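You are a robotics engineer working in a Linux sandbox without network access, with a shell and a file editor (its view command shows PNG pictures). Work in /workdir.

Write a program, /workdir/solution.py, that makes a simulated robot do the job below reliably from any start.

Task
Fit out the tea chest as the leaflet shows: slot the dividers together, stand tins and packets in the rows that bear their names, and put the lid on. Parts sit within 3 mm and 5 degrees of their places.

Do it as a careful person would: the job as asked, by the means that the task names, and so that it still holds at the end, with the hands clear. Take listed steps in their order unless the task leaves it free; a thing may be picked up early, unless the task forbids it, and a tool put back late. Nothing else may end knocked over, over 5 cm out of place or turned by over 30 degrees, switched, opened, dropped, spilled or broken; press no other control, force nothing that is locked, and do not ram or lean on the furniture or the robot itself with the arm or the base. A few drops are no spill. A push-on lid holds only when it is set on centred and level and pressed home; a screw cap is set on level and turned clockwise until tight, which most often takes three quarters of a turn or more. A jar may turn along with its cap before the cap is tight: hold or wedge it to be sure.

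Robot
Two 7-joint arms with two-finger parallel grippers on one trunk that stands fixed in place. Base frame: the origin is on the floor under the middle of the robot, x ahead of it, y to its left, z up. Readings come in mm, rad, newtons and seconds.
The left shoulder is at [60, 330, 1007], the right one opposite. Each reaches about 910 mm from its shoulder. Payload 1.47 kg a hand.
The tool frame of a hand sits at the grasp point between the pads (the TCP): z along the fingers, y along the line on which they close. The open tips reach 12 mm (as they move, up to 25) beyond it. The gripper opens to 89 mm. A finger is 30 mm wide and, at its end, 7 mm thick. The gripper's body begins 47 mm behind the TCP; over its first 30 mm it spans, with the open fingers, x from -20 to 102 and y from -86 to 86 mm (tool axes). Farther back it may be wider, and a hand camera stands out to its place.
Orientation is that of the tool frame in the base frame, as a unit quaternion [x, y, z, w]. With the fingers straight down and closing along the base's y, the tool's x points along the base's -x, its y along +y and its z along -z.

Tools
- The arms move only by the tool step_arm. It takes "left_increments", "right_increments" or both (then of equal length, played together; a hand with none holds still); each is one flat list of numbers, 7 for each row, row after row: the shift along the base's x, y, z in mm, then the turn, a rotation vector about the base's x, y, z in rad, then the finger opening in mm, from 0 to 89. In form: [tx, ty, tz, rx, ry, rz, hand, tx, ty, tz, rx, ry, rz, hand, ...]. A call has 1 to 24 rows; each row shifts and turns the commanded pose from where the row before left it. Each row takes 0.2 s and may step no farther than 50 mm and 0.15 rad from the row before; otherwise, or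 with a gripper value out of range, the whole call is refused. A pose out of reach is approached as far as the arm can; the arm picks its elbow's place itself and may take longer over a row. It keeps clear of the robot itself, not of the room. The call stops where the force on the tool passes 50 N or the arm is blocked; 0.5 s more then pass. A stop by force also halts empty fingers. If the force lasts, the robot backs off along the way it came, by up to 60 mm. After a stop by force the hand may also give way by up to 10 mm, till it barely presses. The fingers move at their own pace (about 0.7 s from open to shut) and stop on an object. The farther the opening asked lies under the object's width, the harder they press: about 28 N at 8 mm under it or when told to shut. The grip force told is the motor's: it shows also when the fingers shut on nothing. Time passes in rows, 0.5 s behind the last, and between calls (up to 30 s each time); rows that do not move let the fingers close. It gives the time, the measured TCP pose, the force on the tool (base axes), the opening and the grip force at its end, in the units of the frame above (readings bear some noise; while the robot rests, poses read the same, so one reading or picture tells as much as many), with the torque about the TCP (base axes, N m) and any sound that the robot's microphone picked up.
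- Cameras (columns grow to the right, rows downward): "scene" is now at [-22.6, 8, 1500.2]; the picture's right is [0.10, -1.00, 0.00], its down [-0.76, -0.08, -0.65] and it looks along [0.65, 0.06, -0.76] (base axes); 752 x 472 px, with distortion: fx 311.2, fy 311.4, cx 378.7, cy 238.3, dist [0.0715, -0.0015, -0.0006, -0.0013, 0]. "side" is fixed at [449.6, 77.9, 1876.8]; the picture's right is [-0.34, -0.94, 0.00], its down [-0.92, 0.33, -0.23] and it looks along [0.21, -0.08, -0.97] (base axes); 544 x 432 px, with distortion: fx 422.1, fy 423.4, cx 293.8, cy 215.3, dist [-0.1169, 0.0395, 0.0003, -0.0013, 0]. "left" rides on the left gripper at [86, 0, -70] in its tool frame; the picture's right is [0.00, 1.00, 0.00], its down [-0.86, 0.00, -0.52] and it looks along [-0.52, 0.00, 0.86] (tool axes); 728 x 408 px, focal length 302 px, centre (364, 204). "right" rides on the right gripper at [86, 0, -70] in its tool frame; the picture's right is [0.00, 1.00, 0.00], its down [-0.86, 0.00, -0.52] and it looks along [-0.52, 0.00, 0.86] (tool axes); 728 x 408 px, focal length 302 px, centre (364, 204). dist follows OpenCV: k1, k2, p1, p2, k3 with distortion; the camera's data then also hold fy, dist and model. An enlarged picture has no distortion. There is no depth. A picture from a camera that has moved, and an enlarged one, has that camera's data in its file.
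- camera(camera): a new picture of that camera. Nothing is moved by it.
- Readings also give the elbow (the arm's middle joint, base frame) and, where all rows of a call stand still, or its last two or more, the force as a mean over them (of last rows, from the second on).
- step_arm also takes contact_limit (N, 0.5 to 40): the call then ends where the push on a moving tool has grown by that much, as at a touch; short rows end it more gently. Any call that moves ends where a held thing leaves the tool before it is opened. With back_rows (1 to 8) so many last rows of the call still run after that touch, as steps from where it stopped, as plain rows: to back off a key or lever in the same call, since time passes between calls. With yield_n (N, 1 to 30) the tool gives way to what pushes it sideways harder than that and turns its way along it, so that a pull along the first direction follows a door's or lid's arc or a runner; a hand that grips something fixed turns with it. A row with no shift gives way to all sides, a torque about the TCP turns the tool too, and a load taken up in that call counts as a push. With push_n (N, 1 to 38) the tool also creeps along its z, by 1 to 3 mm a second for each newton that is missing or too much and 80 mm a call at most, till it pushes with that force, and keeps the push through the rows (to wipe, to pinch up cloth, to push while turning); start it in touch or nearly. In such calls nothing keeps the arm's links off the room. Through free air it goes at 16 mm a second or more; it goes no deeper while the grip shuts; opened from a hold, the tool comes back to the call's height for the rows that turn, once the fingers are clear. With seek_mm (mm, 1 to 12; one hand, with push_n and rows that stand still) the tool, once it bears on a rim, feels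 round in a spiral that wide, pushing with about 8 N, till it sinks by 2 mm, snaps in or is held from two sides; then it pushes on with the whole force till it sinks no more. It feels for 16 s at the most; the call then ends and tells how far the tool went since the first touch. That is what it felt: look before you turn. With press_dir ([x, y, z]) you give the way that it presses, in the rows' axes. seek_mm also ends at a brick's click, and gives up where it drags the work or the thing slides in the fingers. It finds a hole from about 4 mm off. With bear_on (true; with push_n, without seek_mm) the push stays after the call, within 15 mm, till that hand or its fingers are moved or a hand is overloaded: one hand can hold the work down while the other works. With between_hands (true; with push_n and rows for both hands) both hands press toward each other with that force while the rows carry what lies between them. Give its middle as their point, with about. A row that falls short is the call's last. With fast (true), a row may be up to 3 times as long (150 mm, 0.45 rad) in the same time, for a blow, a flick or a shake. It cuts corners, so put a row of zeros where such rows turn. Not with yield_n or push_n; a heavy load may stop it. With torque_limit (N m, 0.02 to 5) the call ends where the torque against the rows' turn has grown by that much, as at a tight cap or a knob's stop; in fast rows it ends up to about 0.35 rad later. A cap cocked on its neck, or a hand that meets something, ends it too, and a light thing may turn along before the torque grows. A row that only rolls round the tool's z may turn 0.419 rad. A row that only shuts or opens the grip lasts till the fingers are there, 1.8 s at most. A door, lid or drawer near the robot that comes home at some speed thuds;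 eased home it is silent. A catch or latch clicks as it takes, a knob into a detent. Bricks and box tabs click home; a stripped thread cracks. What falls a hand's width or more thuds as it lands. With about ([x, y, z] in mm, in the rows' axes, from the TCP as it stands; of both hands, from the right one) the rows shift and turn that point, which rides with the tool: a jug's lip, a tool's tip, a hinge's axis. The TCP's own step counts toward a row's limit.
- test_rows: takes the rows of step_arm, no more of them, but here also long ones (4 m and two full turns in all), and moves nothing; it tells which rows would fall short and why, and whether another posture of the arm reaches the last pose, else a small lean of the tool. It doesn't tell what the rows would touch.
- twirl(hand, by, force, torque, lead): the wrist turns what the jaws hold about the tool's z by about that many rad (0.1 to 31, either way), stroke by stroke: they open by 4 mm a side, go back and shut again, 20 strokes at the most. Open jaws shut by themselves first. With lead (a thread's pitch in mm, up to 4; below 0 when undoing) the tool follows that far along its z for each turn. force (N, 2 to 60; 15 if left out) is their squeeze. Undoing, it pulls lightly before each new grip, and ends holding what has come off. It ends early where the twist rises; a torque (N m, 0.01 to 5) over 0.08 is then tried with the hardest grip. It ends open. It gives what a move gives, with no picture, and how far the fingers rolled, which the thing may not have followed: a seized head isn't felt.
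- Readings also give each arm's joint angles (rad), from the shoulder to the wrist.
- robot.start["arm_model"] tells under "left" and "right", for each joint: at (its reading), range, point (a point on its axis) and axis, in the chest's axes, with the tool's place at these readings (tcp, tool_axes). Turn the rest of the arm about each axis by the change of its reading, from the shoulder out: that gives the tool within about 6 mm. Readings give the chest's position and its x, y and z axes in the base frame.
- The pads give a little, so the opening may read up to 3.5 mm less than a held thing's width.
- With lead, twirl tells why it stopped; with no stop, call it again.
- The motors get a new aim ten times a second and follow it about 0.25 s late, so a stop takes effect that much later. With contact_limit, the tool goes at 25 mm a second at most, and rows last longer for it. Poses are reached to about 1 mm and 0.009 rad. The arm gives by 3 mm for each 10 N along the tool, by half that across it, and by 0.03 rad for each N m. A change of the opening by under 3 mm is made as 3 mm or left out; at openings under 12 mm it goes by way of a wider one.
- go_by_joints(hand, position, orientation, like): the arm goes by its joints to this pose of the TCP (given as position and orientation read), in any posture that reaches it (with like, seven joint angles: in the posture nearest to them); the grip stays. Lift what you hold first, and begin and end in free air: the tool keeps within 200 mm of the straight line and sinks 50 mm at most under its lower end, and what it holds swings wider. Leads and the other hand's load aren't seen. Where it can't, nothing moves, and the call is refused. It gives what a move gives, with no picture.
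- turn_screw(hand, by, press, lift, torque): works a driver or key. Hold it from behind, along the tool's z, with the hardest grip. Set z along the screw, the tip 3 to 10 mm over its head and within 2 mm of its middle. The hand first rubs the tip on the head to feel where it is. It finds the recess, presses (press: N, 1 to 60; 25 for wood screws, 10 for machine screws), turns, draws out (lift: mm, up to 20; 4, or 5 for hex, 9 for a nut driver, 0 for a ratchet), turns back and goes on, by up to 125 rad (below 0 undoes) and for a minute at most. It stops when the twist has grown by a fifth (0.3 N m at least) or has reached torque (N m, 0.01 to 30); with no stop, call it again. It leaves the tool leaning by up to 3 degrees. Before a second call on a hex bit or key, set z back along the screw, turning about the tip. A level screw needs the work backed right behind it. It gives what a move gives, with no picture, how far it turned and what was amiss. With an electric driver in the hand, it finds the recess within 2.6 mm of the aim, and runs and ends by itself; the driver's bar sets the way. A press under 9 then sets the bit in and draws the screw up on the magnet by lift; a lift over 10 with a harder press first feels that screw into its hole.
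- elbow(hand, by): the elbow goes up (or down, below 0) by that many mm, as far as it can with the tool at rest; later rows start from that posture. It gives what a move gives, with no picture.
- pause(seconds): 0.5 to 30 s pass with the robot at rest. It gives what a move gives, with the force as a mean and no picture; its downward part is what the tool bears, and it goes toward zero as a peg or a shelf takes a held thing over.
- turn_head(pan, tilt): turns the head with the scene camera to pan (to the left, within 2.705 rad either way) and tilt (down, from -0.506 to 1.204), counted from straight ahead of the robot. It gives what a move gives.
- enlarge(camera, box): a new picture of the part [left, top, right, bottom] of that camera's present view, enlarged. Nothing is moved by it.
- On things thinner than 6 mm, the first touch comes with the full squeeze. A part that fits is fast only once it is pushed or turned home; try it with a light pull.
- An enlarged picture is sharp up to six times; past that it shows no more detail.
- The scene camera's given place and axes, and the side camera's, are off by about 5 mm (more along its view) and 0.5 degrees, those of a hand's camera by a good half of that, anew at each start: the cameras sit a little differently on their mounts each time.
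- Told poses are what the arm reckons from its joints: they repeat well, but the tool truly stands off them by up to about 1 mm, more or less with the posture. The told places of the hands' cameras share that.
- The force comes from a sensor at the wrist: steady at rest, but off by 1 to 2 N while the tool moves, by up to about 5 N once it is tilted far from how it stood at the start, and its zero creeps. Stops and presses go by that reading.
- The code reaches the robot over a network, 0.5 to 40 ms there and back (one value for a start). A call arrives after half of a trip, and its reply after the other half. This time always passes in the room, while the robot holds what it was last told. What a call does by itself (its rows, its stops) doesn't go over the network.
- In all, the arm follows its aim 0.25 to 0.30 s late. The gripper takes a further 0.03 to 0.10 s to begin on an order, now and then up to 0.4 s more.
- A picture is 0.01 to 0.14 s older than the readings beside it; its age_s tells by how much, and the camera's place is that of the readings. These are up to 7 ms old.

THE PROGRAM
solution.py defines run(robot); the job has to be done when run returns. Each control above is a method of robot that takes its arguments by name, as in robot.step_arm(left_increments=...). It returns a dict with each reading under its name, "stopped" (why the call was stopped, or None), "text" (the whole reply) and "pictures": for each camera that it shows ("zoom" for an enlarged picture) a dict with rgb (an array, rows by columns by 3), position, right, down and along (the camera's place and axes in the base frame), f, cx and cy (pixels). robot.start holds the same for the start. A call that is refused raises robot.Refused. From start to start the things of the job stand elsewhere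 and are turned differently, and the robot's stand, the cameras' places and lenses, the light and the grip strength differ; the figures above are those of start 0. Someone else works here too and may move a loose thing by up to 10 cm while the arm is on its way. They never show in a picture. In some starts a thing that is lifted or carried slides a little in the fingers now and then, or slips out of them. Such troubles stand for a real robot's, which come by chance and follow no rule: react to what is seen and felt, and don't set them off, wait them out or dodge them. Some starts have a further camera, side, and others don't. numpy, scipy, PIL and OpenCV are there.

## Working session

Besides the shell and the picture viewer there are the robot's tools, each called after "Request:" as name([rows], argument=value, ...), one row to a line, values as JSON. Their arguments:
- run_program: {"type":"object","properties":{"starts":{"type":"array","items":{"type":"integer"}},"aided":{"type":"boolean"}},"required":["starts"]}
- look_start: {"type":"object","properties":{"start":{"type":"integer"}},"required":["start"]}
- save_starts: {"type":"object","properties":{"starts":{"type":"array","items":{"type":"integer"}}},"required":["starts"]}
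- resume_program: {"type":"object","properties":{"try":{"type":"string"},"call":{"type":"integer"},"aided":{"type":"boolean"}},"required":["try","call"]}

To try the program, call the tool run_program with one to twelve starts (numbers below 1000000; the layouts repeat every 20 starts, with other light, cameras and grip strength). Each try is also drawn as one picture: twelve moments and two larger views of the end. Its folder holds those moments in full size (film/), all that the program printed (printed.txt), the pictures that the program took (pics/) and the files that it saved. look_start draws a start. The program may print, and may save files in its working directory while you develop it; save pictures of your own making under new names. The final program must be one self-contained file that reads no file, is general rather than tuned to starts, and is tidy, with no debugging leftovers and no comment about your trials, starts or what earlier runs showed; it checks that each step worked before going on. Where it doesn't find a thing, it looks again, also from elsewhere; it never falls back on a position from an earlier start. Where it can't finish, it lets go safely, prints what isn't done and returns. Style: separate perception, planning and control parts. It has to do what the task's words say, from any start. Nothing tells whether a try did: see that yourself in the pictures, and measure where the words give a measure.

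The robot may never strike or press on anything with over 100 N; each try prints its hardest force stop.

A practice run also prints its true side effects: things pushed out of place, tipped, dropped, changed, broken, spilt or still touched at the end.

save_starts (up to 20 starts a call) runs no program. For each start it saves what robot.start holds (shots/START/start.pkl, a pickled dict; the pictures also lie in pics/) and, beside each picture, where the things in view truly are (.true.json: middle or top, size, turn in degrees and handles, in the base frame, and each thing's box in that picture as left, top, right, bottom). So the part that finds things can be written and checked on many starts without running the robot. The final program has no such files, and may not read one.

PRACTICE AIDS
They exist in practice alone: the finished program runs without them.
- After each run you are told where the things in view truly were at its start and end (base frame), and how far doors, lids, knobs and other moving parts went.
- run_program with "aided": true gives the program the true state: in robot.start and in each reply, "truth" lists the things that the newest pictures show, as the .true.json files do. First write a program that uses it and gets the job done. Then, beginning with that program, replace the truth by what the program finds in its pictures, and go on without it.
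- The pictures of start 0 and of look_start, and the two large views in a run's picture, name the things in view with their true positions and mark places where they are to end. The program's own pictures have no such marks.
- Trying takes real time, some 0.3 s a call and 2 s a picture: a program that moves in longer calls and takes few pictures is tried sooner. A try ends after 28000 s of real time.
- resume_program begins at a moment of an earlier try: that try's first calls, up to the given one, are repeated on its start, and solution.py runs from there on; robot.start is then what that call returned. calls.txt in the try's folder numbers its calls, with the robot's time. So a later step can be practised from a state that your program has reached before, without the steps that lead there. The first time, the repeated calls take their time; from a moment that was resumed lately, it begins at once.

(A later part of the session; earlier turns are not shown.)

```bash
cd /workdir && cat dev/e3.py && cat dev/m2.py && cat dev/reach.py
```

```text
def span(p,R,S):
    z=R.as_matrix()[:,2]; d=np.array(p)-S; a=d@z
    return np.hypot(a-246.8,np.linalg.norm(d-a*z)-76)
def run(robot):
    d=Dev(robot); L='left'; Rt='right'
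    last=[None]; held=[None]
    def show(h,tag=''):
        r=d.st; p,R=d.pose(h); T=r['truth']; T=T['things'] if isinstance(T,dict) else T
        cur=[(t['name'],np.array(t['centre']),t['yaw'],t['tilt']) for t in T]
        ch=[]
        if last[0] and len(cur)==len(last[0]):
            for i,(a,b) in enumerate(zip(last[0],cur)):
                if np.abs(a[1]-b[1]).max()>0.5 or a[2:]!=b[2:]: ch.append(f'{b[0]}#{i} {b[1]} {b[2]} {b[3]} inhand {np.round(R.inv().apply(b[1]-p))}')
        last[0]=cur
        extra=[l[:110] for l in r['text'].split('\n') if not l.startswith(('left_','right_','chest','head','time_s'))and 'joints allow' not in l]
        print(tag,h[0],r['time_s'],p,'F',r[h+'_wrist_force'],'op',r[h+'_opening'],'q567',r[h+'_joint angles'][4:],extra,'|',len(cur),ch)
    d.show=show
    d.r.turn_head(pan=0.0,tilt=0.75)
    p,R=d.cmd[Rt]; d.go(Rt,[430,-400,1000],R*Rot.from_rotvec([0,0,1.57])); d.go(Rt,[480,-450,960],ori(0,10))
    d.go(L,[450,400,980],rolled(0,0)); d.snap('scene','s')
    for k,(x,y,th,lean,dep) in enumerate(((819,40,19,15,10),(859,40,32,15,9))):
        R=rolled(th,lean); zt=R.as_matrix()[:,2]; ph=np.radians(11)
        up=np.array([-np.sin(ph),0,np.cos(ph)]); nn=np.array([np.cos(ph),0,np.sin(ph)]); foot=np.array([x+0.6,y,728.6])
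        A=foot+up*(28-dep)-3*nn; B=foot+up*28+3*nn
        c=-R.as_matrix()[:,1]
        tip=A+c*((B-A)@c)/2; tcp=tip-24*zt
        d.go(L,tcp-90*zt+[-20,0,20],R,op=24,tag='LONG far'); d.go(L,tcp-30*zt+[-8,0,12],R,op=24,tag='near')
        d.go(L,tcp,step=10,tag='at')
        d.go(L,op=0,hold=1,tag='shut')
        d.go(L,d.cmd[L][0]+[-5,0,30],step=5,tag='up')
        d.go(L,d.cmd[L][0]+[-40,0,30],tag='up')
        d.go(L,[669+33-66*k,tcp[1],815],rolled(0,lean),tag='carry'); settle(d,L,n=1)
        d.go(L,d.cmd[L][0]+[0,0,-40],step=5,contact_limit=4,tag='down')
        for s in (2,-4,2): d.go(L,d.cmd[L][0]+[0,s,0],tag='wig'); d.go(L,[*d.cmd[L][0][:2],775],step=5,contact_limit=3,tag='down')
        d.go(L,op=24,tag='open'); d.go(L,d.cmd[L][0]+[0,0,60])
    for k,x in enumerate((630,594,558)):
        R=rolled(0,10); tcp=np.array([x,345,745])-24*R.as_matrix()[:,2]
        d.go(L,tcp+[0,0,110],R,op=20,tag='SHORT far'); d.go(L,tcp+[0,0,40],tag='near'); d.go(L,tcp,step=10,tag='at'); d.go(L,op=0,hold=1,tag='shut')
        d.go(L,tcp+[0,0,75],tag='up'); R=ori(0,10); tcp=np.array([669,-26+66*k,753])-24*R.as_matrix()[:,2]
        d.go(L,tcp+[0,0,67],R,tag='carry'); d.go(L,tcp+[0,0,20]); settle(d,L,n=1)
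        d.go(L,d.cmd[L][0]+[0,0,-20],step=5,contact_limit=4,tag='down')
        for s in (2,-4,2): d.go(L,d.cmd[L][0]+[s,0,0],tag='wig'); d.go(L,[*d.cmd[L][0][:2],tcp[2]-1],step=5,contact_limit=3,tag='down')
        d.go(L,op=20,tag='open'); d.go(L,d.cmd[L][0]+[0,0,80])
    d.go(L,[480,400,950],ori(0,10)); d.snap('scene','s2')
    S=np.array([60,-330,1007.])
    for row,name in enumerate(('milk tin','cocoa tin','tea packet','sugar packet')):
        idx=sorted([i for i,t in enumerate(last[0]) if t[0]==name],key=lambda i:-last[0][i][1][0])
        for j,i in enumerate(idx):
            cell=np.array([735-66*j,139-66*row,768.])
            src=last[0][i][1].copy(); src[2]=760
            for t in range(0,60,3):
                R=ori(0,t); off=-24*R.as_matrix()[:,2]+15*R.as_matrix()[:,0]*min(1,t/15)*[0,0,1]
                if max(span(q+off+[0,0,h],R,S) for q in(src,cell) for h in(0,50))<638: break
            d.go(Rt,src+off+[-25,0,110],R,op=64,tag=f'ITEM {name} {t} far'); d.go(Rt,src+off+[0,0,40],tag='near')
            src[:2]=last[0][i][1][:2]
            d.go(Rt,src+off+[0,0,40],tag='near') if np.linalg.norm(d.cmd[Rt][0]-src-off-[0,0,40])>2 else 0
            d.go(Rt,src+off,step=12,tag='at'); d.go(Rt,op=30,hold=1,tag='shut')
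            d.go(Rt,src+off+[0,0,68],tag='up'); d.go(Rt,cell+off+[0,0,60],tag='carry')
            d.go(Rt,cell+off+[0,0,5],step=15,tag='down'); d.go(Rt,cell+off+[0,0,-3],step=4,contact_limit=4,tag='down')
            d.go(Rt,op=53,tag='open'); d.go(Rt,d.cmd[Rt][0]+[0,0,50])
    d.go(Rt,[480,-450,960],ori(0,10))
    R=ori(0,10); off=-22*R.as_matrix()[:,2]
    d.go(L,[769,352,783]+off+[-20,0,70],R,op=50,tag='LID'); d.go(L,[769,352,783]+off,step=12); d.go(L,op=0,hold=1,tag='shut')
    d.go(L,[769,352,783]+off+[0,0,75],step=12,hold=3,tag='up'); d.go(L,[669,40,783]+off+[0,0,75],step=30,hold=3,tag='carry')
    d.go(L,[669,40,783]+off+[0,0,12],step=5,contact_limit=5,tag='down'); d.go(L,op=50); d.go(L,d.cmd[L][0]+[0,0,60])
import sys,pickle; sys.path.insert(0,'dev')
from core import *
np.set_printoptions(suppress=True,precision=2,linewidth=150)
log=pickle.load(open('runs/003_start0/log.pkl','rb'))
V={l['name']:View(l['pic']) for l in log if l['cam']=='left' and not l['name'].startswith('own')}
P=dict(cx=669,cy=40,ix=96,iy=129,ht=34,hf=8,t=6,ch=2,chz=3,bx=111.5,by=144.5,hb=14,rx=33,rg=5,rw=2,rp=4,hr=34,
       lx=769,ly=352,lox=111.5,loy=144.5,lt=6,lh=50,Ll=128.5,Ls=95,sl=66,sw=4.9,ss=33,ssw=3.4,ssh=14)
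def model(P):
    g=type('G',(),P); E=[];B=[]; z=728
    c=dict(cx=g.cx,cy=g.cy)
    E+=rect(g.ix,g.iy,z+g.ht,**c)+rect(g.ix,g.iy,z+g.hf,**c)+rect(g.ix+g.t,g.iy+g.t,z+g.ht,**c)+rect(g.ix+g.t+g.ch,g.iy+g.t+g.ch,z+g.ht-g.chz,**c)+rect(g.ix+g.t+g.ch,g.iy+g.t+g.ch,z+g.hb,**c)+rect(g.bx,g.by,z+g.hb,**c)+rect(g.bx,g.by,z,**c)
    B+=[box(g.cx-g.bx,g.cx+g.bx,g.cy-g.by,g.cy+g.by,z,z+min(g.hb,g.hf))]
    for T,h in((g.t,g.ht),(g.t+g.ch,g.ht-g.chz)):
      for s in(-1,1):
        a,b=sorted((g.cx+s*g.ix,g.cx+s*(g.ix+T))); B+=[box(a,b,g.cy-g.iy-T,g.cy+g.iy+T,z,z+h)]
        a,b=sorted((g.cy+s*g.iy,g.cy+s*(g.iy+T))); B+=[box(g.cx-g.ix-T,g.cx+g.ix+T,a,b,z,z+h)]
    for sx in(-1,1):
      for sy in(-1,1):
        for k in(-1,1):
            E+=rect(g.rw/2,g.rp/2,z+g.hr,g.cx+sx*g.rx+k*(g.rg+g.rw/2),g.cy+sy*(g.iy-g.rp/2))
    c=dict(cx=g.lx,cy=g.ly)
    E+=rect(g.lox,g.loy,z+g.lh,**c)+rect(g.lox-g.lt,g.loy-g.lt,z+g.lh,**c)+rect(g.lox,g.loy,z,**c)
    B+=[box(g.lx-g.lox,g.lx+g.lox,g.ly-g.loy,g.ly+g.loy,z,z+g.lh)]
    for x in(819,859):
        ys=[-g.Ll,-g.sl-g.sw,-g.sl+g.sw,-g.sw,g.sw,g.sl-g.sw,g.sl+g.sw,g.Ll]
        for i in range(0,8,2):
            E+=rect(3,(ys[i+1]-ys[i])/2,756,x,40+(ys[i+1]+ys[i])/2)
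        B+=[box(x-3,x+3,40-g.Ll,40+g.Ll,z,756)]
    for x in(630,558,594):
        E+=rect(3,g.Ls,756,x,345); B+=[box(x-3,x+3,345-g.Ls,345+g.Ls,z,756)]
    for s in(-1,1):
        for k in(-1,1): E+=[((555,345+s*g.ss+k*g.ssw,z+2),(555,345+s*g.ss+k*g.ssw,z+g.ssh))]
        E+=[((555,345+s*g.ss-g.ssw,z+g.ssh),(555,345+s*g.ss+g.ssw,z+g.ssh))]
    for x in(599,684,769):
        E+=[]; B+=[box(x-24,x+24,-184,-136,z,780)]
    return np.array(E,float),B
groups=sorted({tuple(v.p0) for v in V.values()}); gi={n:groups.index(tuple(v.p0)) for n,v in V.items()}
keys=list(P); x=np.concatenate([[P[k] for k in keys],np.zeros(6),np.zeros(3*len(groups))]); x0=x.copy(); nk=len(keys)
x[nk:nk+6]=[-2.8,2.1,-1.1,-2.3,1.2,3.4]
def apply(x):
    for n,v in V.items():
        m=x[nk:nk+6].copy(); m[:3]+=v.R0.T@x[nk+6+3*gi[n]:nk+9+3*gi[n]]; v.set(m)
    return model(dict(zip(keys,x[:nk])))
def fingers(v,uv):
    q=(uv-v.c)/v.f*301.9+[364,204]
    return (q[:,1]>245)&(np.abs(q[:,0]-370)>105)&(np.abs(q[:,0]-370)<150+(q[:,1]-245)*0.9)
for it,mm in enumerate([1,1,.7,.7,.5,.5]):
    E,B=apply(x); obs={}
    for n,v in V.items():
        ei=[];tt=[]
        for i,e in enumerate(E):
            k=int(min(60,max(1,np.linalg.norm(np.diff(v.proj(e),axis=0))/5))); ei+=[i]*k; tt+=list((np.arange(k)+.5)/k*.9+.05)
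        ei=np.array(ei);tt=np.array(tt)[:,None]; Pt=E[ei,0]*(1-tt)+E[ei,1]*tt
        uv=v.proj(Pt); d=v.proj(Pt+0.01*(E[ei,1]-E[ei,0]))-uv; nrm=np.stack([-d[:,1],d[:,0]],1); nrm/=np.linalg.norm(nrm,axis=1,keepdims=True)+1e-12
        dep=(Pt-v.p)@v.R[:,2]
        ok=(uv[:,0]>5)&(uv[:,0]<v.W-5)&(uv[:,1]>5)&(uv[:,1]<v.H-5)&~hidden(v.p,Pt,B)&~fingers(v,uv)&(dep>20)&(dep<420)
        if not ok.any(): continue
        sc=v.f/np.median(dep[ok])
        off,g=find_edges(v,uv[ok],nrm[ok],max(2,int(mm*sc)))
        k=g>3
        obs[n]=(ei[ok][k],tt[ok][k],(uv[ok]+off[:,None]*nrm[ok])[k],nrm[ok][k],np.minimum(g[k]/12,1)*min(1,3/sc))
    def res(x):
        E,_=apply(x); r=[]
        for n,(ei,tt,q,nr,w) in obs.items():
            r.append(((V[n].proj(E[ei,0]*(1-tt)+E[ei,1]*tt)-q)*nr).sum(1)*w)
        return np.concatenate(r+[(x[:nk]-x0[:nk])*0.1,x[nk+6:]*0.9])
    x=least_squares(res,x,loss='soft_l1',f_scale=0.3,max_nfev=8).x
    print(it,np.median(np.abs(res(x))),x[nk:nk+6])
print({k:round(float(a),2) for k,a in zip(keys,x)}); print(np.c_[groups,x[nk+6:].reshape(-1,3)])
E,B=apply(x)
for n,(ei,tt,q,nr,w) in obs.items():
    v=V[n]; im=cv2.resize(v.rgb[:,:,::-1],None,fx=2,fy=2,interpolation=cv2.INTER_CUBIC)
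    for u in v.proj(E[ei,0]*(1-tt)+E[ei,1]*tt): cv2.circle(im,tuple(((u*2-.5)*16).astype(int)),14,(0,255,0),-1,cv2.LINE_AA,4)
    cv2.imwrite(f'v/o_{n}.png',im)
import numpy as np
from scipy.spatial.transform import Rotation as Rot
S=np.array([60,330,1007.])
def span(p,R,S=S):
    z=R.as_matrix()[:,2]; d=p-S; a=d@z
    return np.hypot(a-246.8,np.linalg.norm(d-a*z)-76)
def rolled(theta,lean,yaw=0):
    R0=Rot.from_matrix(np.array([[0,-1,0],[-1,0,0],[0,0,-1.]]).T)
    return Rot.from_euler('z',yaw,degrees=True)*Rot.from_euler('y',-theta,degrees=True)*Rot.from_euler('x',-lean,degrees=True)*R0
if __name__=='__main__':
  for x in(819,859):
    for y in(40,73,106,138):
        out=[]
        for lean in(0,15,30,45):
            for th in np.arange(0,80,.5):
                R=rolled(th,lean); p=np.array([x,y,749.])-20*R.as_matrix()[:,2]
                if span(p,R)<643: break
            out.append(th)
        print(x,y,out)
  print(rolled(20,20).as_matrix().round(2))
```

```bash
cd /workdir && for s in 1 2 3 4; do echo == $s; grep -n "left the tool\|slip\|thud\|blocked\|leant" runs/005_start$s/printed.txt | cut -c1-260 | head -12; done
```

```text
== 1
55:SHORT far l 82.9 [595.2 339.1 878.1] F [-0.4, -0.1, 0.1] op 20.1 q567 [-1.33, 1.651, -0.857] ['the left forearm leant on something, up to 27 N', 'stops so far: 1', 'stopped in row 12 (left hand): the arm was blocked (forearm on something outside); the comma
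56:near l 84.7 [593.1 326.1 854.5] F [-0.2, 0.0, 0.2] op 20.1 q567 [-1.36, 1.606, -0.843] ['the left forearm leant on something, up to 49 N', 'hardest press of base, trunk or arm so far: 40 N', 'stops so far: 2', 'stopped in row 2 (left hand): the arm was bloc
57:at l 87.5 [592.1 323.1 800.2] F [-0.2, 0.1, 0.2] op 20.1 q567 [-1.438, 1.522, -0.855] ['the left forearm leant on something, up to 44 N', 'hardest press of base, trunk or arm so far: 40 N', 'stops so far: 3', 'stopped in row 8 (left hand): the arm was block
59:up l 89.8 [592.  336.3 827.1] F [0.0, -0.1, -0.1] op 0.0 q567 [-1.384, 1.557, -0.888] ['the left forearm leant on something, up to 24 N', 'hardest press of base, trunk or arm so far: 40 N', 'stops so far: 4', 'stopped in row 2 (left hand): the arm was block
60:carry l 92.7 [665.5  41.1 843.1] F [-0.4, 0.3, 0.2] op 0.0 q567 [-1.518, 1.492, 1.054] ['the left forearm leant on something, up to 6 N', 'hardest press of base, trunk or arm so far: 40 N', 'stops so far: 4'] | 16 []
72:SHORT far l 106.0 [566.7 319.1 875.7] F [-0.1, -0.1, -0.1] op 20.1 q567 [-1.323, 1.609, -0.686] ['the left forearm leant on something, up to 24 N', 'hardest press of base, trunk or arm so far: 40 N', 'stops so far: 5', 'stopped in row 12 (left hand): the ar
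73:near l 107.7 [564.1 307.9 865.7] F [-0.1, 0.0, 0.1] op 20.1 q567 [-1.335, 1.585, -0.677] ['the left forearm leant on something, up to 45 N', 'hardest press of base, trunk or arm so far: 42 N', 'stops so far: 6', 'stopped in row 2 (left hand): the arm was bl
74:at l 111.8 [562.  314.7 835. ] F [0.1, 0.0, 0.1] op 20.1 q567 [-1.384, 1.539, -0.705] ['the left upper arm leant on something, up to 60 N', 'hardest press of base, trunk or arm so far: 60 N', 'stops so far: 7', 'stopped in row 6 (left hand): the arm was blo
75:shut l 113.0 [562.4 315.2 834.9] F [0.1, 0.1, 0.1] op 0.0 q567 [-1.384, 1.538, -0.705] ['the left upper arm leant on something, up to 60 N', 'hardest press of base, trunk or arm so far: 60 N', 'stops so far: 8', 'stopped in row 2 (left hand): the arm was bl
76:up l 113.8 [562.7 315.7 834.8] F [-0.2, 0.1, 0.3] op 0.0 q567 [-1.384, 1.538, -0.705] ['the left upper arm leant on something, up to 61 N', 'hardest press of base, trunk or arm so far: 60 N', 'stops so far: 9', 'stopped in row 1 (left hand): the arm was blo
77:carry l 114.5 [563.3 315.7 834.9] F [-0.1, 0.0, 0.3] op 0.0 q567 [-1.386, 1.536, -0.703] ['the left upper arm leant on something, up to 59 N', 'hardest press of base, trunk or arm so far: 60 N', 'stops so far: 10', 'stopped in row 2 (left hand): the arm was
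78: l 117.1 [665.4 109.4 795.1] F [-0.2, 0.0, 0.0] op 0.0 q567 [-1.468, 1.447, -0.569] ['the left upper arm leant on something, up to 57 N', 'hardest press of base, trunk or arm so far: 60 N', 'stops so far: 10'] | 16 []
== 2
104:up r 144.4 [ 676.2 -310.4  855.5] F [-0.1, -0.3, 0.3] op 29.6 q567 [0.412, 0.524, -0.244] ['stopped in row 2 (right hand): the held thing left the tool; the commanded pose is now the measured one'] | 16 ['milk tin#1 [ 685. -320.  752.] -93.0 0 inhand [-23.
195:carry r 277.1 [669.3 -59.7 852.2] F [0.1, 0.0, -0.3] op 30.0 q567 [0.295, 1.159, 0.272] ['stopped in row 4 (right hand): the held thing left the tool; the commanded pose is now the measured one'] | 16 ['tea packet#8 [598.  11. 765.] -89.0 10 inhand [-71. -
== 3
214:up l 321.0 [766.9 351.8 850.3] F [-0.4, 0.6, 0.4] op 0.0 q567 [0.621, 1.014, -0.328] ['stopped in row 5 (left hand): the held thing left the tool; the commanded pose is now the measured one'] | 16 ['cocoa tin#5 [647.  68. 784.] -69.0 22 inhand [-129.  284.
== 4
204:up r 290.4 [ 598.4 -388.4  853.2] F [-0.4, 0.9, 0.1] op 30.0 q567 [0.185, 0.883, -0.234] ['stops so far: 1, the hardest at 52 N', 'stopped in row 2 (right hand): the held thing left the tool; the commanded pose is now the measured one'] | 16 ['sugar packet
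```

View /workdir/start0/pics/000_scene.png

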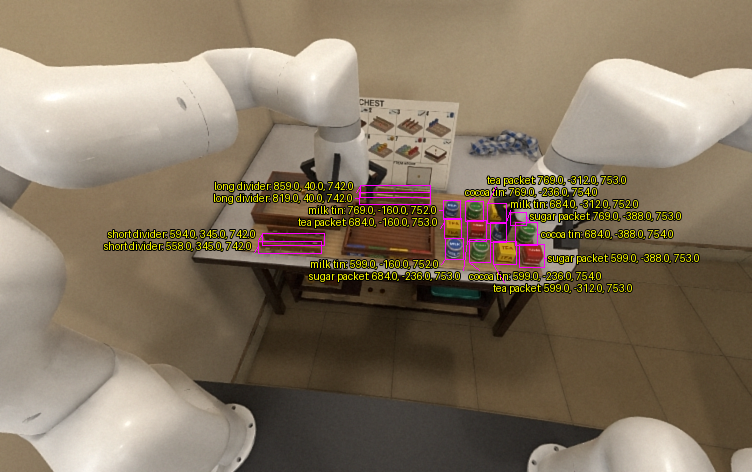

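```bash
cd /workdir && f() { sed -n "$2" runs/005_start$1/printed.txt | sed -e 's/q567 \[[^]]*\]//' -e 's/; the commanded pose is now the measured one//' | cut -c1-330; echo; }; f 2 100,106p; f 2 191,197p; f 3 211,216p; f 4 201,206p
```

```text
ITEM milk tin 18 far r 138.8 [ 650.8 -309.8  897.3] F [0.1, -0.3, 0.5] op 63.6  [] | 16 []
near r 139.8 [ 676.7 -310.7  827.2] F [0.4, -0.3, 0.5] op 63.6  [] | 16 []
at r 141.9 [ 675.9 -310.   787.5] F [0.0, -0.2, 0.2] op 63.6  [] | 16 []
shut r 143.3 [ 676.8 -310.1  787.6] F [0.1, -0.3, 1.0] op 46.8  [] | 16 ['milk tin#1 [ 683. -310.  752.] -89.0 0 inhand [-5.  0. 36.]']
up r 144.4 [ 676.2 -310.4  855.5] F [-0.1, -0.3, 0.3] op 29.6  ['stopped in row 2 (right hand): the held thing left the tool'] | 16 ['milk tin#1 [ 685. -320.  752.] -93.0 0 inhand [-23.  10. 101.]']
carry r 146.9 [661.1 138.1 855.2] F [0.0, -0.5, 0.2] op 29.6  [] | 16 []
down r 148.4 [660.7 138.1 800.3] F [0.2, -0.3, 0.1] op 29.6  [] | 16 []

near r 271.9 [ 681.9 -235.1  824.8] F [0.1, 0.2, -0.1] op 64.0  [] | 16 []
at r 273.4 [ 681.9 -234.7  784.2] F [0.2, 0.1, 0.1] op 64.0  [] | 16 []
shut r 274.7 [ 681.9 -234.9  784.2] F [0.3, -0.2, 0.4] op 44.0  [] | 16 ['sugar packet#10 [ 682. -234.  753.] -90.0 0 inhand [ 0. -1. 31.]']
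up r 275.7 [ 681.3 -234.7  851.7] F [0.1, 0.1, -1.3] op 44.0  [] | 16 ['sugar packet#10 [ 682. -234.  821.] -90.0 0 inhand [ 1. -1. 31.]']
carry r 277.1 [669.3 -59.7 852.2] F [0.1, 0.0, -0.3] op 30.0  ['stopped in row 4 (right hand): the held thing left the tool'] | 16 ['tea packet#8 [598.  11. 765.] -89.0 10 inhand [-71. -71.  87.]', 'sugar packet#10 [ 676. -128.  753.] -90.0 0 inhand [ 6. 68. 99.]']
down r 278.4 [668.6 -59.  796.9] F [0.1, 0.3, 0.2] op 30.0  [] | 16 []
down r 279.4 [668.8 -58.8 788.6] F [-0.2, 0.3, 0.0] op 30.0  [] | 16 []

LID l 316.4 [746.5 351.8 874.1] F [0.0, 0.5, 0.3] op 50.0  [] | 16 []
 l 318.4 [766.8 351.9 804.5] F [0.0, 0.3, 0.1] op 50.0  [] | 16 []
shut l 319.8 [771.4 352.6 809. ] F [10.0, 1.7, 3.0] op 0.0  [] | 16 ['milk tin#1 [663. 146. 763.] -112.0 9 inhand [-114.  207.   24.]', 'cocoa tin#4 [687.  59. 761.] 96.0 93 inhand [-91. 294.  31.]', 'tea packet#6 [816. -11. 750.] 114.0 90 inhand [ 34. 364.  66.]', 'sugar packet#9 [735. -60. 761.] -90.0 0 inhand [-43. 413.  40.]
up l 321.0 [766.9 351.8 850.3] F [-0.4, 0.6, 0.4] op 0.0  ['stopped in row 5 (left hand): the held thing left the tool'] | 16 ['cocoa tin#5 [647.  68. 784.] -69.0 22 inhand [-129.  284.   44.]', 'tea packet#6 [816. -11. 750.] 103.0 90 inhand [ 31. 363. 107.]', 'sugar packet#10 [669. -59. 761.] -90.0 0 inhand [-111.  411.   71.]'
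carry l 324.4 [665.4  40.9 879.2] F [0.1, 0.4, -0.2] op 0.0  [] | 16 []
down l 327.6 [667.   40.6 827.2] F [-0.2, 0.5, -0.3] op 0.0  ['stopped in row 13 (left hand): the force on the tool changed by as much as was asked; the commanded pose now l'] | 16 ['milk tin#2 [608. 148. 790.] -84.0 8 inhand [ -65. -107.   26.]', 'cocoa tin#3 [738.  51. 764.] -115.0 78 inhand [ 59. -11.  75.]', 'cocoa tin#4 [68

near r 286.6 [ 598.4 -388.7  824.6] F [-0.2, 0.8, 0.3] op 64.0  ['stops so far: 1, the hardest at 52 N'] | 16 []
at r 287.9 [ 598.1 -389.   784.3] F [-0.3, 0.7, 0.2] op 64.0  ['stops so far: 1, the hardest at 52 N'] | 16 []
shut r 289.2 [ 598.2 -388.8  784.6] F [-0.3, 0.9, 0.5] op 44.0  ['stops so far: 1, the hardest at 52 N'] | 16 ['sugar packet#11 [ 598. -389.  753.] -90.0 0 inhand [-0.  0. 32.]']
up r 290.4 [ 598.4 -388.4  853.2] F [-0.4, 0.9, 0.1] op 30.0  ['stops so far: 1, the hardest at 52 N', 'stopped in row 2 (right hand): the held thing left the tool'] | 16 ['sugar packet#11 [ 597. -388.  753.] -90.0 0 inhand [ -1.  -1. 100.]']
carry r 292.5 [603.8 -59.  851.2] F [-0.3, 0.5, 0.1] op 30.0  ['stops so far: 1, the hardest at 52 N'] | 16 []
down r 293.9 [603.1 -58.5 796.5] F [-0.3, 0.7, 0.2] op 30.0  ['stops so far: 1, the hardest at 52 N'] | 16 []
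```

```bash
cd /workdir && python3 - <<'E'
import re
for s in (1,2,3,4):
    print('==',s)
    L=open(f'runs/005_start{s}/printed.txt').read().split('\n')
    prev=None
    for i,l in enumerate(L):
        tag=l.split(' ')[0]
        m=re.findall(r"'(\w+ \w+#\d+) \[([^\]]*)\] (\S+) (\S+) inhand \[([^\]]*)\]",l)
        if tag in('ITEM','near','at','LONG','SHORT','LID') and m:
            print(i+1,tag,[(a,' '.join(b.split()),c,d) for a,b,c,d,e in m])
E
```

```text
== 1
23 at [('long divider#13', '857. 40. 742.', '-90.0', '0')]
91 near [('milk tin#0', '809. -192. 752.', '-90.0', '0')]
93 at [('cocoa tin#3', '762. -237. 754.', '-89.0', '0')]
191 ITEM [('sugar packet#9', '737. -47. 765.', '-88.0', '10')]
192 near [('tea packet#7', '665. 3. 764.', '-86.0', '10'), ('sugar packet#9', '737. -45. 765.', '-88.0', '10')]
== 2
110 ITEM [('long divider#13', '636. 40. 756.', '-87.0', '3'), ('short divider#14', '667. 95. 764.', '-17.0', '10')]
132 at [('milk tin#1', '685. -320. 752.', '-92.0', '0')]
== 3
== 4
110 ITEM [('milk tin#1', '645. 141. 764.', '-100.0', '13'), ('short divider#14', '653. 76. 758.', '5.0', '95')]
130 ITEM [('cocoa tin#3', '740. 63. 768.', '-93.0', '22')]
```

```bash
cd /workdir && ls runs/005_start3 runs/005_start3/film; python3 -c "
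from PIL import Image
print(Image.open('runs/005_start3/film.png').size)"; cat dev/mont.py; sed -n 1,30p runs/005_start3/printed.txt | sed -e 's/q567 \[[^]]*\]//' -e 's/; the commanded pose is now the measured one//' | cut -c1-230
```

```text
runs/005_start3:
calls.txt
film
film.png
pics
printed.txt
solution.py
x_s.png
x_s2.png

runs/005_start3/film:
00_0s.png
01_16s.png
02_40s.png
03_60s.png
04_86s.png
05_105s.png
06_127s.png
07_152s.png
08_193s.png
09_229s.png
10_284s.png
11_330s.png
(1280, 1000)
import sys,cv2,numpy as np
out=sys.argv[1]; cols=int(sys.argv[2]); ims=[]
for f in sys.argv[3:]:
    im=cv2.imread(f); 
    if ims and im.shape!=ims[0].shape: im=cv2.resize(im,ims[0].shape[1::-1])
    cv2.putText(im,f.split('/')[-1][:-4],(5,18),0,0.55,(255,0,255),2); ims.append(im)
while len(ims)%cols: ims.append(ims[0]*0)
cv2.imwrite(out,np.vstack([np.hstack(ims[i:i+cols]) for i in range(0,len(ims),cols)]))
 r 4.2 [ 430.7 -400.  1000.2] F [0.0, 0.3, -0.1] op 88.9  [] | 16 []
 r 7.1 [ 480.8 -450.1  960.5] F [0.3, 0.1, 0.6] op 88.9  [] | 16 []
 l 10.1 [450.6 401.  979. ] F [0.1, 0.1, -0.2] op 88.9  [] | 16 []
LONG far l 13.7 [761.7  70.4 871.4] F [-0.3, 0.1, -0.3] op 23.4  [] | 16 []
near l 15.5 [792.8  55.1 808.3] F [0.0, 0.3, -0.2] op 23.4  [] | 16 []
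at l 17.1 [809.3  47.3 769.1] F [-0.2, 0.3, 0.3] op 23.4  [] | 16 []
shut l 18.2 [809.1  47.1 769.1] F [1.0, -0.8, 2.2] op 6.6  [] | 16 ['long divider#12 [817.  40. 742.] -90.0 14 inhand [-0.  1. 29.]']
up l 20.2 [805.6  47.2 799.5] F [0.5, 0.2, 0.2] op 5.9  [] | 16 ['milk tin#0 [ 766. -158.  752.] -90.0 0 inhand [190.  53.  84.]', 'milk tin#1 [ 683. -311.  752.] -90.0 0 inhand [345. 132.  97.]', 'milk tin#2 [ 596. -160.  752.] -
up l 21.2 [764.7  47.3 828.2] F [0.4, 0.6, 0.0] op 5.9  [] | 16 ['long divider#12 [774.  41. 801.] -88.0 19 inhand [-1.  0. 29.]']
carry l 22.7 [703.   47.  815.5] F [0.5, 0.5, 1.3] op 5.9  [] | 16 ['long divider#12 [703.  40. 787.] -90.0 5 inhand [-1.  0. 29.]']
settle l 23.7 [702.1  45.6 815.2] F [0.4, 0.7, 1.1] op 5.9  [] | 16 ['long divider#12 [702.  39. 786.] -90.0 5 inhand [-1.  0. 30.]']
down l 25.1 [702.4  45.  803.6] F [-0.3, 0.2, -0.4] op 5.9  ['stopped in row 5 (left hand): the force on the tool changed by as much as was asked; the commanded pose now li'] | 16 ['long divider#12 [702.  37. 775.] -90.0 3 inhand 
wig l 25.9 [701.9  45.9 803.9] F [0.3, -3.1, -0.9] op 5.9  [] | 16 ['long divider#12 [701.  38. 775.] -90.0 3 inhand [ 0.  1. 30.]']
down l 27.1 [701.9  46.1 797.9] F [0.0, -2.1, -1.2] op 5.9  ['stopped in row 4 (left hand): the force on the tool changed by as much as was asked; the commanded pose now li'] | 16 ['long divider#12 [702.  38. 769.] -90.0 4 inhand 
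wig l 27.9 [702.3  44.6 799. ] F [0.2, 0.1, 0.3] op 5.9  [] | 16 ['long divider#12 [702.  37. 770.] -90.0 4 inhand [ 0.  0. 30.]']
down l 29.1 [702.1  44.5 792. ] F [0.3, 0.3, 0.5] op 5.9  ['stopped in row 4 (left hand): the force on the tool changed by as much as was asked; the commanded pose now li'] | 16 ['long divider#12 [702.  36. 763.] -90.0 6 inhand [ 
wig l 30.7 [702.   45.7 792. ] F [-0.2, -2.1, 1.7] op 5.9  [] | 16 ['long divider#12 [702.  37. 764.] -90.0 6 inhand [ 1. -0. 29.]']
down l 31.8 [702.3  45.7 791.7] F [0.6, -2.8, 0.9] op 5.9  ['stopped in row 3 (left hand): the force on the tool changed by as much as was asked; the commanded pose now li'] | 16 ['long divider#12 [702.  37. 763.] -90.0 6 inhand [
open l 33.5 [702.1  46.9 791.7] F [-0.1, 0.1, 0.0] op 24.1  [] | 16 []
 l 34.5 [701.5  46.4 851.9] F [0.2, 0.0, -0.4] op 24.1  [] | 16 []
LONG far l 36.2 [777.9  70.5 862.5] F [0.1, 0.3, -0.2] op 24.1  [] | 16 []
near l 38.0 [821.5  54.6 806.5] F [0.2, 0.1, -0.3] op 24.1  [] | 16 []
at l 40.4 [843.4  46.2 768.5] F [0.1, 0.4, 0.3] op 24.1  [] | 16 []
shut l 41.8 [841.8  45.4 771. ] F [-8.9, 1.6, 4.7] op 9.4  [] | 16 ['long divider#13 [854.  42. 742.] -90.0 5 inhand [-5.  5. 31.]']
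up l 43.8 [837.   43.7 796.6] F [-1.2, -2.9, -2.3] op 7.3  [] | 16 ['long divider#12 [701.  37. 763.] -90.0 8 inhand [ 18. 133. -40.]', 'long divider#13 [853.  41. 762.] -90.0 19 inhand [-7.  5. 37.]']
up l 44.7 [798.6  47.2 828.7] F [-0.1, 0.0, -0.4] op 5.9  [] | 16 ['long divider#13 [818.  44. 796.] -87.0 29 inhand [-6.  1. 38.]']
carry l 46.9 [635.9  46.4 815.3] F [0.0, 0.9, -0.7] op 5.9  [] | 16 ['long divider#12 [641.  43. 739.] -112.0 90 inhand [-16.  -5.  75.]', 'long divider#13 [637.  44. 777.] -89.0 8 inhand [-7. -1. 38.]']
settle l 47.9 [636.8  46.6 815.9] F [0.0, 1.9, -0.3] op 5.9  [] | 16 []
down l 49.2 [635.9  48.1 805. ] F [0.3, 2.7, -0.1] op 5.9  ['stopped in row 4 (left hand): the force on the tool changed by as much as was asked; the commanded pose now li'] | 16 ['long divider#13 [636.  44. 767.] -89.0 5 inhand [
wig l 50.0 [635.9  48.1 806. ] F [0.1, 1.5, -0.7] op 5.9  [] | 16 ['long divider#13 [636.  44. 768.] -89.0 5 inhand [-6. -0. 38.]']
```

View /workdir/runs/005_start3/film.png

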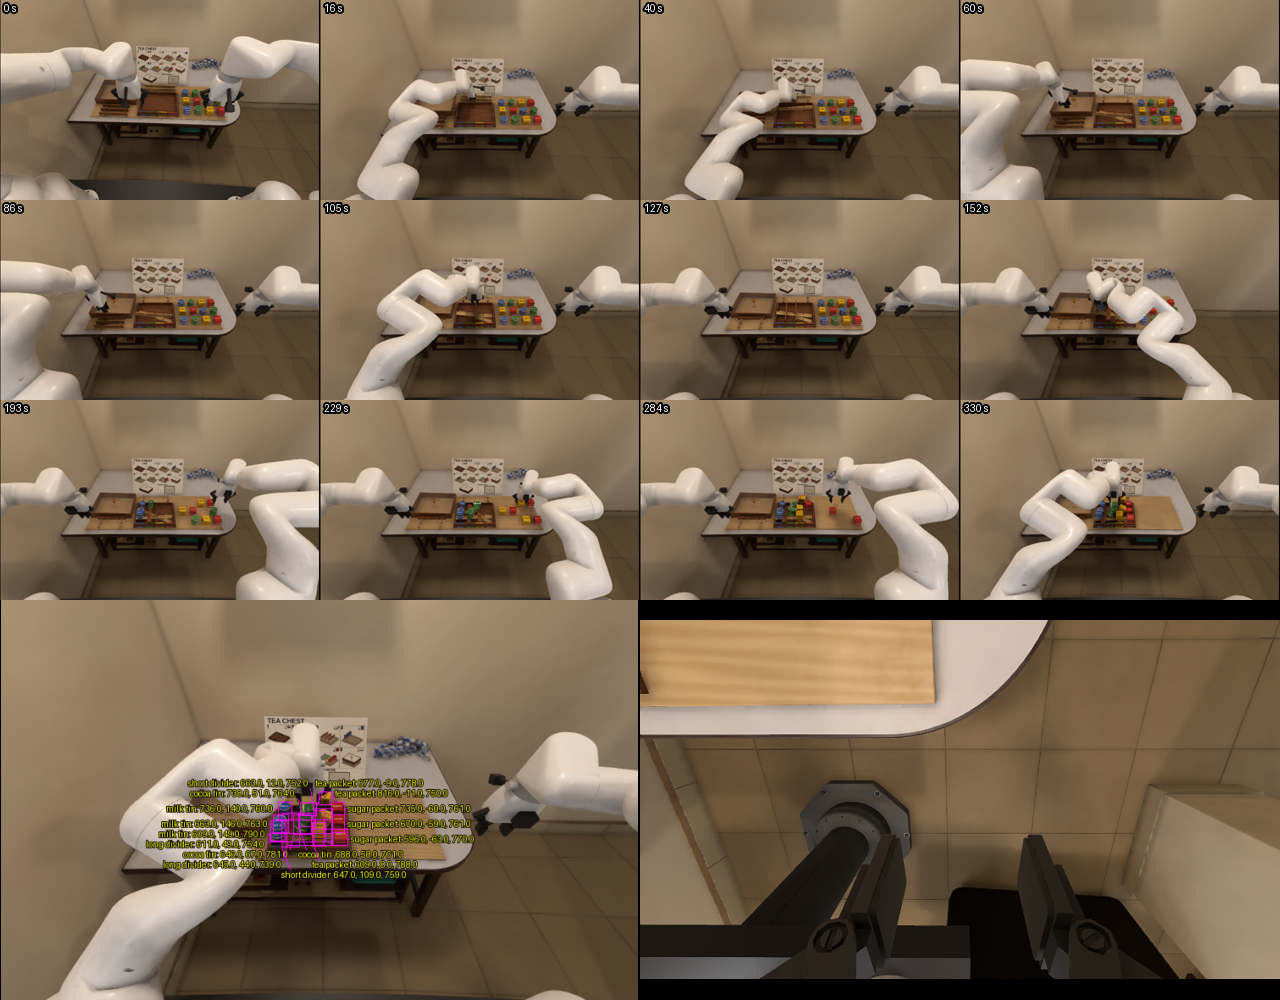

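```bash
cd /workdir && sed -n 8p runs/005_start3/printed.txt | sed -e 's/inhand \[[^]]*\]//g' | tr -s ' '; echo; sed -n 213,214p runs/005_start3/printed.txt | sed -e 's/inhand \[[^]]*\]//g' | tr -s ' ' | cut -c1-700; tail -32 runs/005_start3/printed.txt | cut -c1-260 | tail -14; python3 dev/mont.py v/a.png 2 runs/005_start3/film/10_284s.png runs/005_start3/film/11_330s.png
```

```text
up l 20.2 [805.6 47.2 799.5] F [0.5, 0.2, 0.2] op 5.9 q567 [0.339, 0.759, -1.456] [] | 16 ['milk tin#0 [ 766. -158. 752.] -90.0 0 ', 'milk tin#1 [ 683. -311. 752.] -90.0 0 ', 'milk tin#2 [ 596. -160. 752.] -90.0 0 ', 'cocoa tin#3 [ 767. -234. 754.] -90.0 0 ', 'cocoa tin#4 [ 683. -387. 754.] -90.0 0 ', 'cocoa tin#5 [ 597. -236. 754.] -90.0 0 ', 'tea packet#6 [ 768. -310. 753.] -90.0 0 ', 'tea packet#7 [ 681. -159. 753.] -90.0 0 ', 'tea packet#8 [ 598. -312. 753.] -90.0 0 ', 'sugar packet#9 [ 768. -386. 753.] -90.0 0 ', 'sugar packet#10 [ 682. -235. 753.] -90.0 0 ', 'sugar packet#11 [ 598. -388. 753.] -90.0 0 ', 'long divider#12 [815. 41. 772.] -88.0 19 ', 'long divider#13 [855. 42. 742.] -90.0 0 ', 'short divider#14 [552. 345. 742.] -90.0 0 ', 'short divider#15 [588. 345. 742.] -90.0 0 ']

shut l 319.8 [771.4 352.6 809. ] F [10.0, 1.7, 3.0] op 0.0 q567 [0.665, 0.932, -0.354] [] | 16 ['milk tin#1 [663. 146. 763.] -112.0 9 ', 'cocoa tin#4 [687. 59. 761.] 96.0 93 ', 'tea packet#6 [816. -11. 750.] 114.0 90 ', 'sugar packet#9 [735. -60. 761.] -90.0 0 ', 'long divider#12 [645. 44. 739.] -117.0 90 ', 'short divider#14 [654. 105. 759.] -3.0 94 ']
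up l 321.0 [766.9 351.8 850.3] F [-0.4, 0.6, 0.4] op 0.0 q567 [0.621, 1.014, -0.328] ['stopped in row 5 (left hand): the held thing left the tool; the commanded pose is now the measured one'] | 16 ['cocoa tin#5 [647. 68. 784.] -69.0 22 ', 'tea packet#6 [816. -11. 750.] 103.0 90 ', 'sugar packet#10 [669. -59. 761.] -90.0 0 ']
carry r 306.0 [602.  -60.3 851.5] F [-0.9, 0.6, -1.4] op 44.1 q567 [0.152, 0.984, 0.37] [] | 16 ['sugar packet#11 [602. -61. 821.] -90.0 0 inhand [-0.  1. 31.]']
down r 307.3 [604.6 -59.7 802.9] F [-3.7, -2.2, 10.2] op 44.1 q567 [0.173, 0.873, 0.356] [] | 16 ['cocoa tin#4 [688.  59. 761.] 97.0 93 inhand [  83. -119.   43.]', 'sugar packet#11 [605. -60. 773.] -90.0 1 inhand [ 0.  0. 30.]']
down r 308.3 [604.2 -59.4 803.1] F [0.2, 0.7, 0.2] op 44.1 q567 [0.169, 0.878, 0.36] ['stopped in row 2 (right hand): the force on the tool changed by as much as was asked; the commanded pose now l'] | 16 ['milk tin#1 [664. 146. 763.] -111.0 10 inhand [  59. -
open r 310.1 [602.6 -58.9 803.1] F [-0.9, 0.0, -0.6] op 53.2 q567 [0.169, 0.876, 0.361] [] | 16 ['sugar packet#11 [602. -61. 770.] -89.0 8 inhand [-1.  2. 33.]']
 r 311.1 [602.1 -58.8 852.6] F [-0.3, 0.7, -0.7] op 53.2 q567 [0.147, 0.984, 0.377] [] | 16 ['milk tin#1 [664. 146. 763.] -112.0 10 inhand [  61. -205.   90.]', 'cocoa tin#4 [688.  59. 761.] 96.0 93 inhand [  85. -118.   92.]', 'cocoa tin#5 [647.  68. 784.] -7
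 r 314.5 [ 479.  -449.2  959.4] F [-0.8, 0.8, -0.4] op 53.2 q567 [-0.134, 0.866, -0.182] [] | 16 ['sugar packet#11 [602. -64. 769.] -89.0 8 inhand [  90. -385.  208.]']
LID l 316.4 [746.5 351.8 874.1] F [0.0, 0.5, 0.3] op 50.0 q567 [0.588, 1.011, -0.335] [] | 16 []
 l 318.4 [766.8 351.9 804.5] F [0.0, 0.3, 0.1] op 50.0 q567 [0.663, 0.939, -0.353] [] | 16 []
shut l 319.8 [771.4 352.6 809. ] F [10.0, 1.7, 3.0] op 0.0 q567 [0.665, 0.932, -0.354] [] | 16 ['milk tin#1 [663. 146. 763.] -112.0 9 inhand [-114.  207.   24.]', 'cocoa tin#4 [687.  59. 761.] 96.0 93 inhand [-91. 294.  31.]', 'tea packet#6 [816. -11. 750.] 11
up l 321.0 [766.9 351.8 850.3] F [-0.4, 0.6, 0.4] op 0.0 q567 [0.621, 1.014, -0.328] ['stopped in row 5 (left hand): the held thing left the tool; the commanded pose is now the measured one'] | 16 ['cocoa tin#5 [647.  68. 784.] -69.0 22 inhand [-129.  284.   4
carry l 324.4 [665.4  40.9 879.2] F [0.1, 0.4, -0.2] op 0.0 q567 [0.503, 0.984, 0.194] [] | 16 []
down l 327.6 [667.   40.6 827.2] F [-0.2, 0.5, -0.3] op 0.0 q567 [0.532, 0.883, 0.18] ['stopped in row 13 (left hand): the force on the tool changed by as much as was asked; the commanded pose now l'] | 16 ['milk tin#2 [608. 148. 790.] -84.0 8 inhand [ -65. -1
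 l 328.8 [665.7  40.2 829. ] F [0.2, -1.5, 2.0] op 51.1 q567 [0.531, 0.883, 0.182] [] | 16 ['milk tin#0 [736. 140. 760.] -89.0 0 inhand [  57. -100.   80.]', 'milk tin#1 [663. 146. 763.] -112.0 10 inhand [ -14. -106.   64.]', 'milk tin#2 [609. 149. 790.] -84.0
 l 329.8 [666.   41.6 888. ] F [0.6, 0.3, 0.0] op 50.4 q567 [0.471, 0.995, 0.209] [] | 16 ['milk tin#1 [663. 146. 763.] -112.0 9 inhand [ -25. -104.  123.]', 'cocoa tin#4 [688.  58. 761.] 74.0 93 inhand [ -1. -16. 129.]', 'cocoa tin#5 [646.  67. 781.] -85.0 38
```

```bash
cd /workdir && python3 - <<'E'
import cv2,numpy as np
a=cv2.imread('runs/005_start3/x_s.png').astype(float); b=cv2.imread('runs/005_start3/x_s2.png').astype(float)
d=np.clip(np.abs(cv2.GaussianBlur(a-b,(0,0),0.8))*6,0,255).astype(np.uint8)
c=lambda i: cv2.resize(i[110:360,170:610].astype(np.uint8),None,fx=2,fy=2,interpolation=cv2.INTER_CUBIC)
cv2.imwrite('v/a.png',np.vstack([c(b),c(d)]))
E
```

```text
(no output)
```

View /workdir/v/a.png

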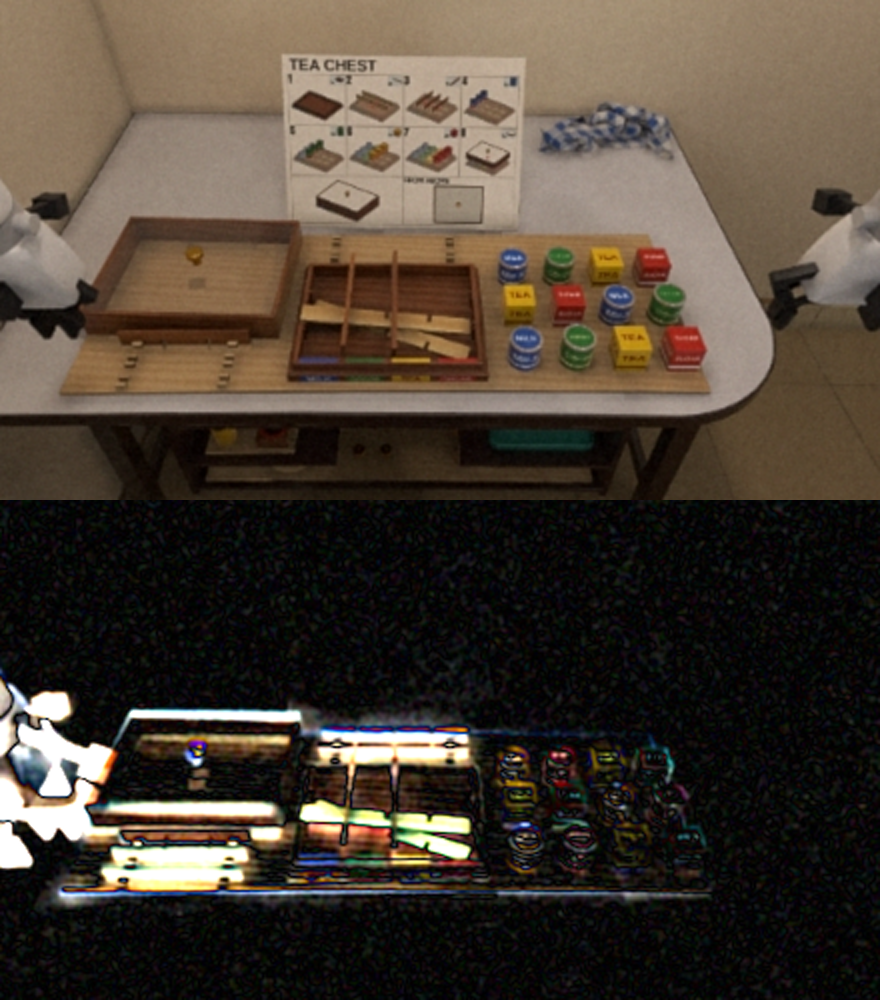

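```bash
cd /workdir && grep -h -B1 "^settle" runs/004_start0/printed.txt | sed -e 's/ q \[[^]]*\]//' | tr -s ' ' | cut -c1-190 | head -24; grep -h "as much as was asked" runs/004_start0/printed.txt | head -3 | sed -e 's/.*stopped in/stopped in/' | cut -c1-300; python3 dev/reach.py; python3 - <<'E'
import pickle
s=pickle.load(open('/workdir/shots/0/start.pkl','rb'))
print(s.keys()); print(s['arm_model']['left'])
E
```

```text
 left 16.4 [810.3 45.3 769.7] err [-0.5 -0.9 -0.1] [0. 0.005 0. ] F [0.2, -0.2, 0.1] M [0.03, 0.02, 0.01] op 24.5 0.1 None []
settle left 17.3 [811. 46.2 769.5] err [-0.3 -0.9 -0.4] [0. 0.001 0.001] F [0.3, -0.3, 0.1] M [0.03, 0.04, 0.02] op 24.5 0.1 None []
--
 left 33.5 [636.3 39.2 806.6] err [ 0.3 -0.8 0.6] [-0.008 0. 0.001] F [0.3, 0.5, 1.5] M [-0.18, 0.02, 0.02] op 6.1 27.5 None []
settle left 34.5 [636.1 39.9 805.8] err [ 0.4 -0.9 0.4] [-0.003 -0.001 0.003] F [0.4, -0.5, 1.0] M [-0.21, 0.04, 0.01] op 6.1 27.3 None []
--
 left 42.4 [847.5 65.3 768.3] err [ 0.5 -0.9 -0.6] [ 0.006 0.005 -0.005] F [0.4, -0.2, 0.1] M [0.02, 0.06, 0.02] op 24.1 0.0 None []
settle left 43.3 [846.4 66.4 769. ] err [-0.1 -0.7 -0.6] [0.004 0.003 0. ] F [0.4, -0.1, 0.3] M [0.02, 0.07, 0.01] op 24.1 0.0 None []
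--
 left 58.2 [702.7 59.7 807.2] err [ 0.7 -0.3 1.2] [-0.003 0.001 -0.003] F [0.7, 0.7, 1.3] M [-0.24, 0.02, 0.06] op 6.1 27.0 None []
settle left 59.1 [701.5 59.3 805.2] err [ 0.2 -1. 0.4] [-0.005 0.001 -0.003] F [0.7, 0.3, 1.3] M [-0.21, -0.01, 0.1] op 6.1 27.0 None []
stopped in row 5 (left hand): the force on the tool changed by as much as was asked; the commanded pose now lies on the row's line, as far along as the tool got"]
stopped in row 5 (left hand): the force on the tool changed by as much as was asked; the commanded pose now lies on the row's line, as far along as the tool got"]
819 40 [np.float64(24.5), np.float64(19.0), np.float64(16.5), np.float64(18.5)]
819 73 [np.float64(20.5), np.float64(16.0), np.float64(14.5), np.float64(16.5)]
819 106 [np.float64(17.5), np.float64(14.0), np.float64(13.0), np.float64(15.0)]
819 138 [np.float64(15.0), np.float64(12.0), np.float64(11.5), np.float64(14.5)]
859 40 [np.float64(37.5), np.float64(31.5), np.float64(30.5), np.float64(37.0)]
859 73 [np.float64(32.5), np.float64(28.0), np.float64(27.5), np.float64(33.5)]
859 106 [np.float64(28.5), np.float64(25.0), np.float64(25.5), np.float64(31.5)]
859 138 [np.float64(26.0), np.float64(23.0), np.float64(24.0), np.float64(30.5)]
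[[-0.12 -0.94  0.32]
 [-0.94  0.   -0.34]
 [ 0.32 -0.34 -0.88]]
dict_keys(['stopped', 'text', 'time_s', 'left_position', 'left_orientation', 'left_wrist_force', 'left_moment', 'left_opening', 'left_grasp_force', 'left_joint angles', 'left_elbow', 'right_position', 'right_orientation', 'right_wrist_force', 'right_moment', 'right_opening', 'right_grasp_force', 'right_joint angles', 'right_elbow', 'chest position', 'chest axes', 'head pan, tilt', 'pictures', 'arm_model'])
{'at': [0.50056, -0.06702, -0.04992, 1.86506, -0.00367, 1.34321, -2.68903], 'range': [[-3.05433, 3.05433], [-2.02458, 2.05949], [-3.05433, 3.05433], [-0.05236, 3.15905], [-3.05433, 3.05433], [-1.65806, 3.10669], [-3.05433, 3.05433]], 'point': [[60.0, 330.0, 0.0], [60.0, 330.0, 0.0], [42.8, 339.4, 292.3], [90.0, 316.6, 295.9], [406.0, 163.6, 294.1], [406.0, 163.6, 294.1], [474.4, 130.4, 197.1]], 'axis': [[0.0, 0.0, -1.0], [0.4799, 0.8773, 0.0], [0.0587, -0.0321, -0.9978], [0.4357, 0.9001, -0.0033], [-0.8766, 0.4252, 0.2255], [0.4365, 0.8997, 0.0002], [-0.0003, -0.0001, 1.0]], 'slides': [False, False, False, False, False, False, False], 'tcp': [474.5, 130.4, 47.3], 'tool_axes': [[-1.0, -0.0008, -0.0003], [-0.0008, 1.0, 0.0001], [0.0003, 0.0001, -1.0]]}
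```

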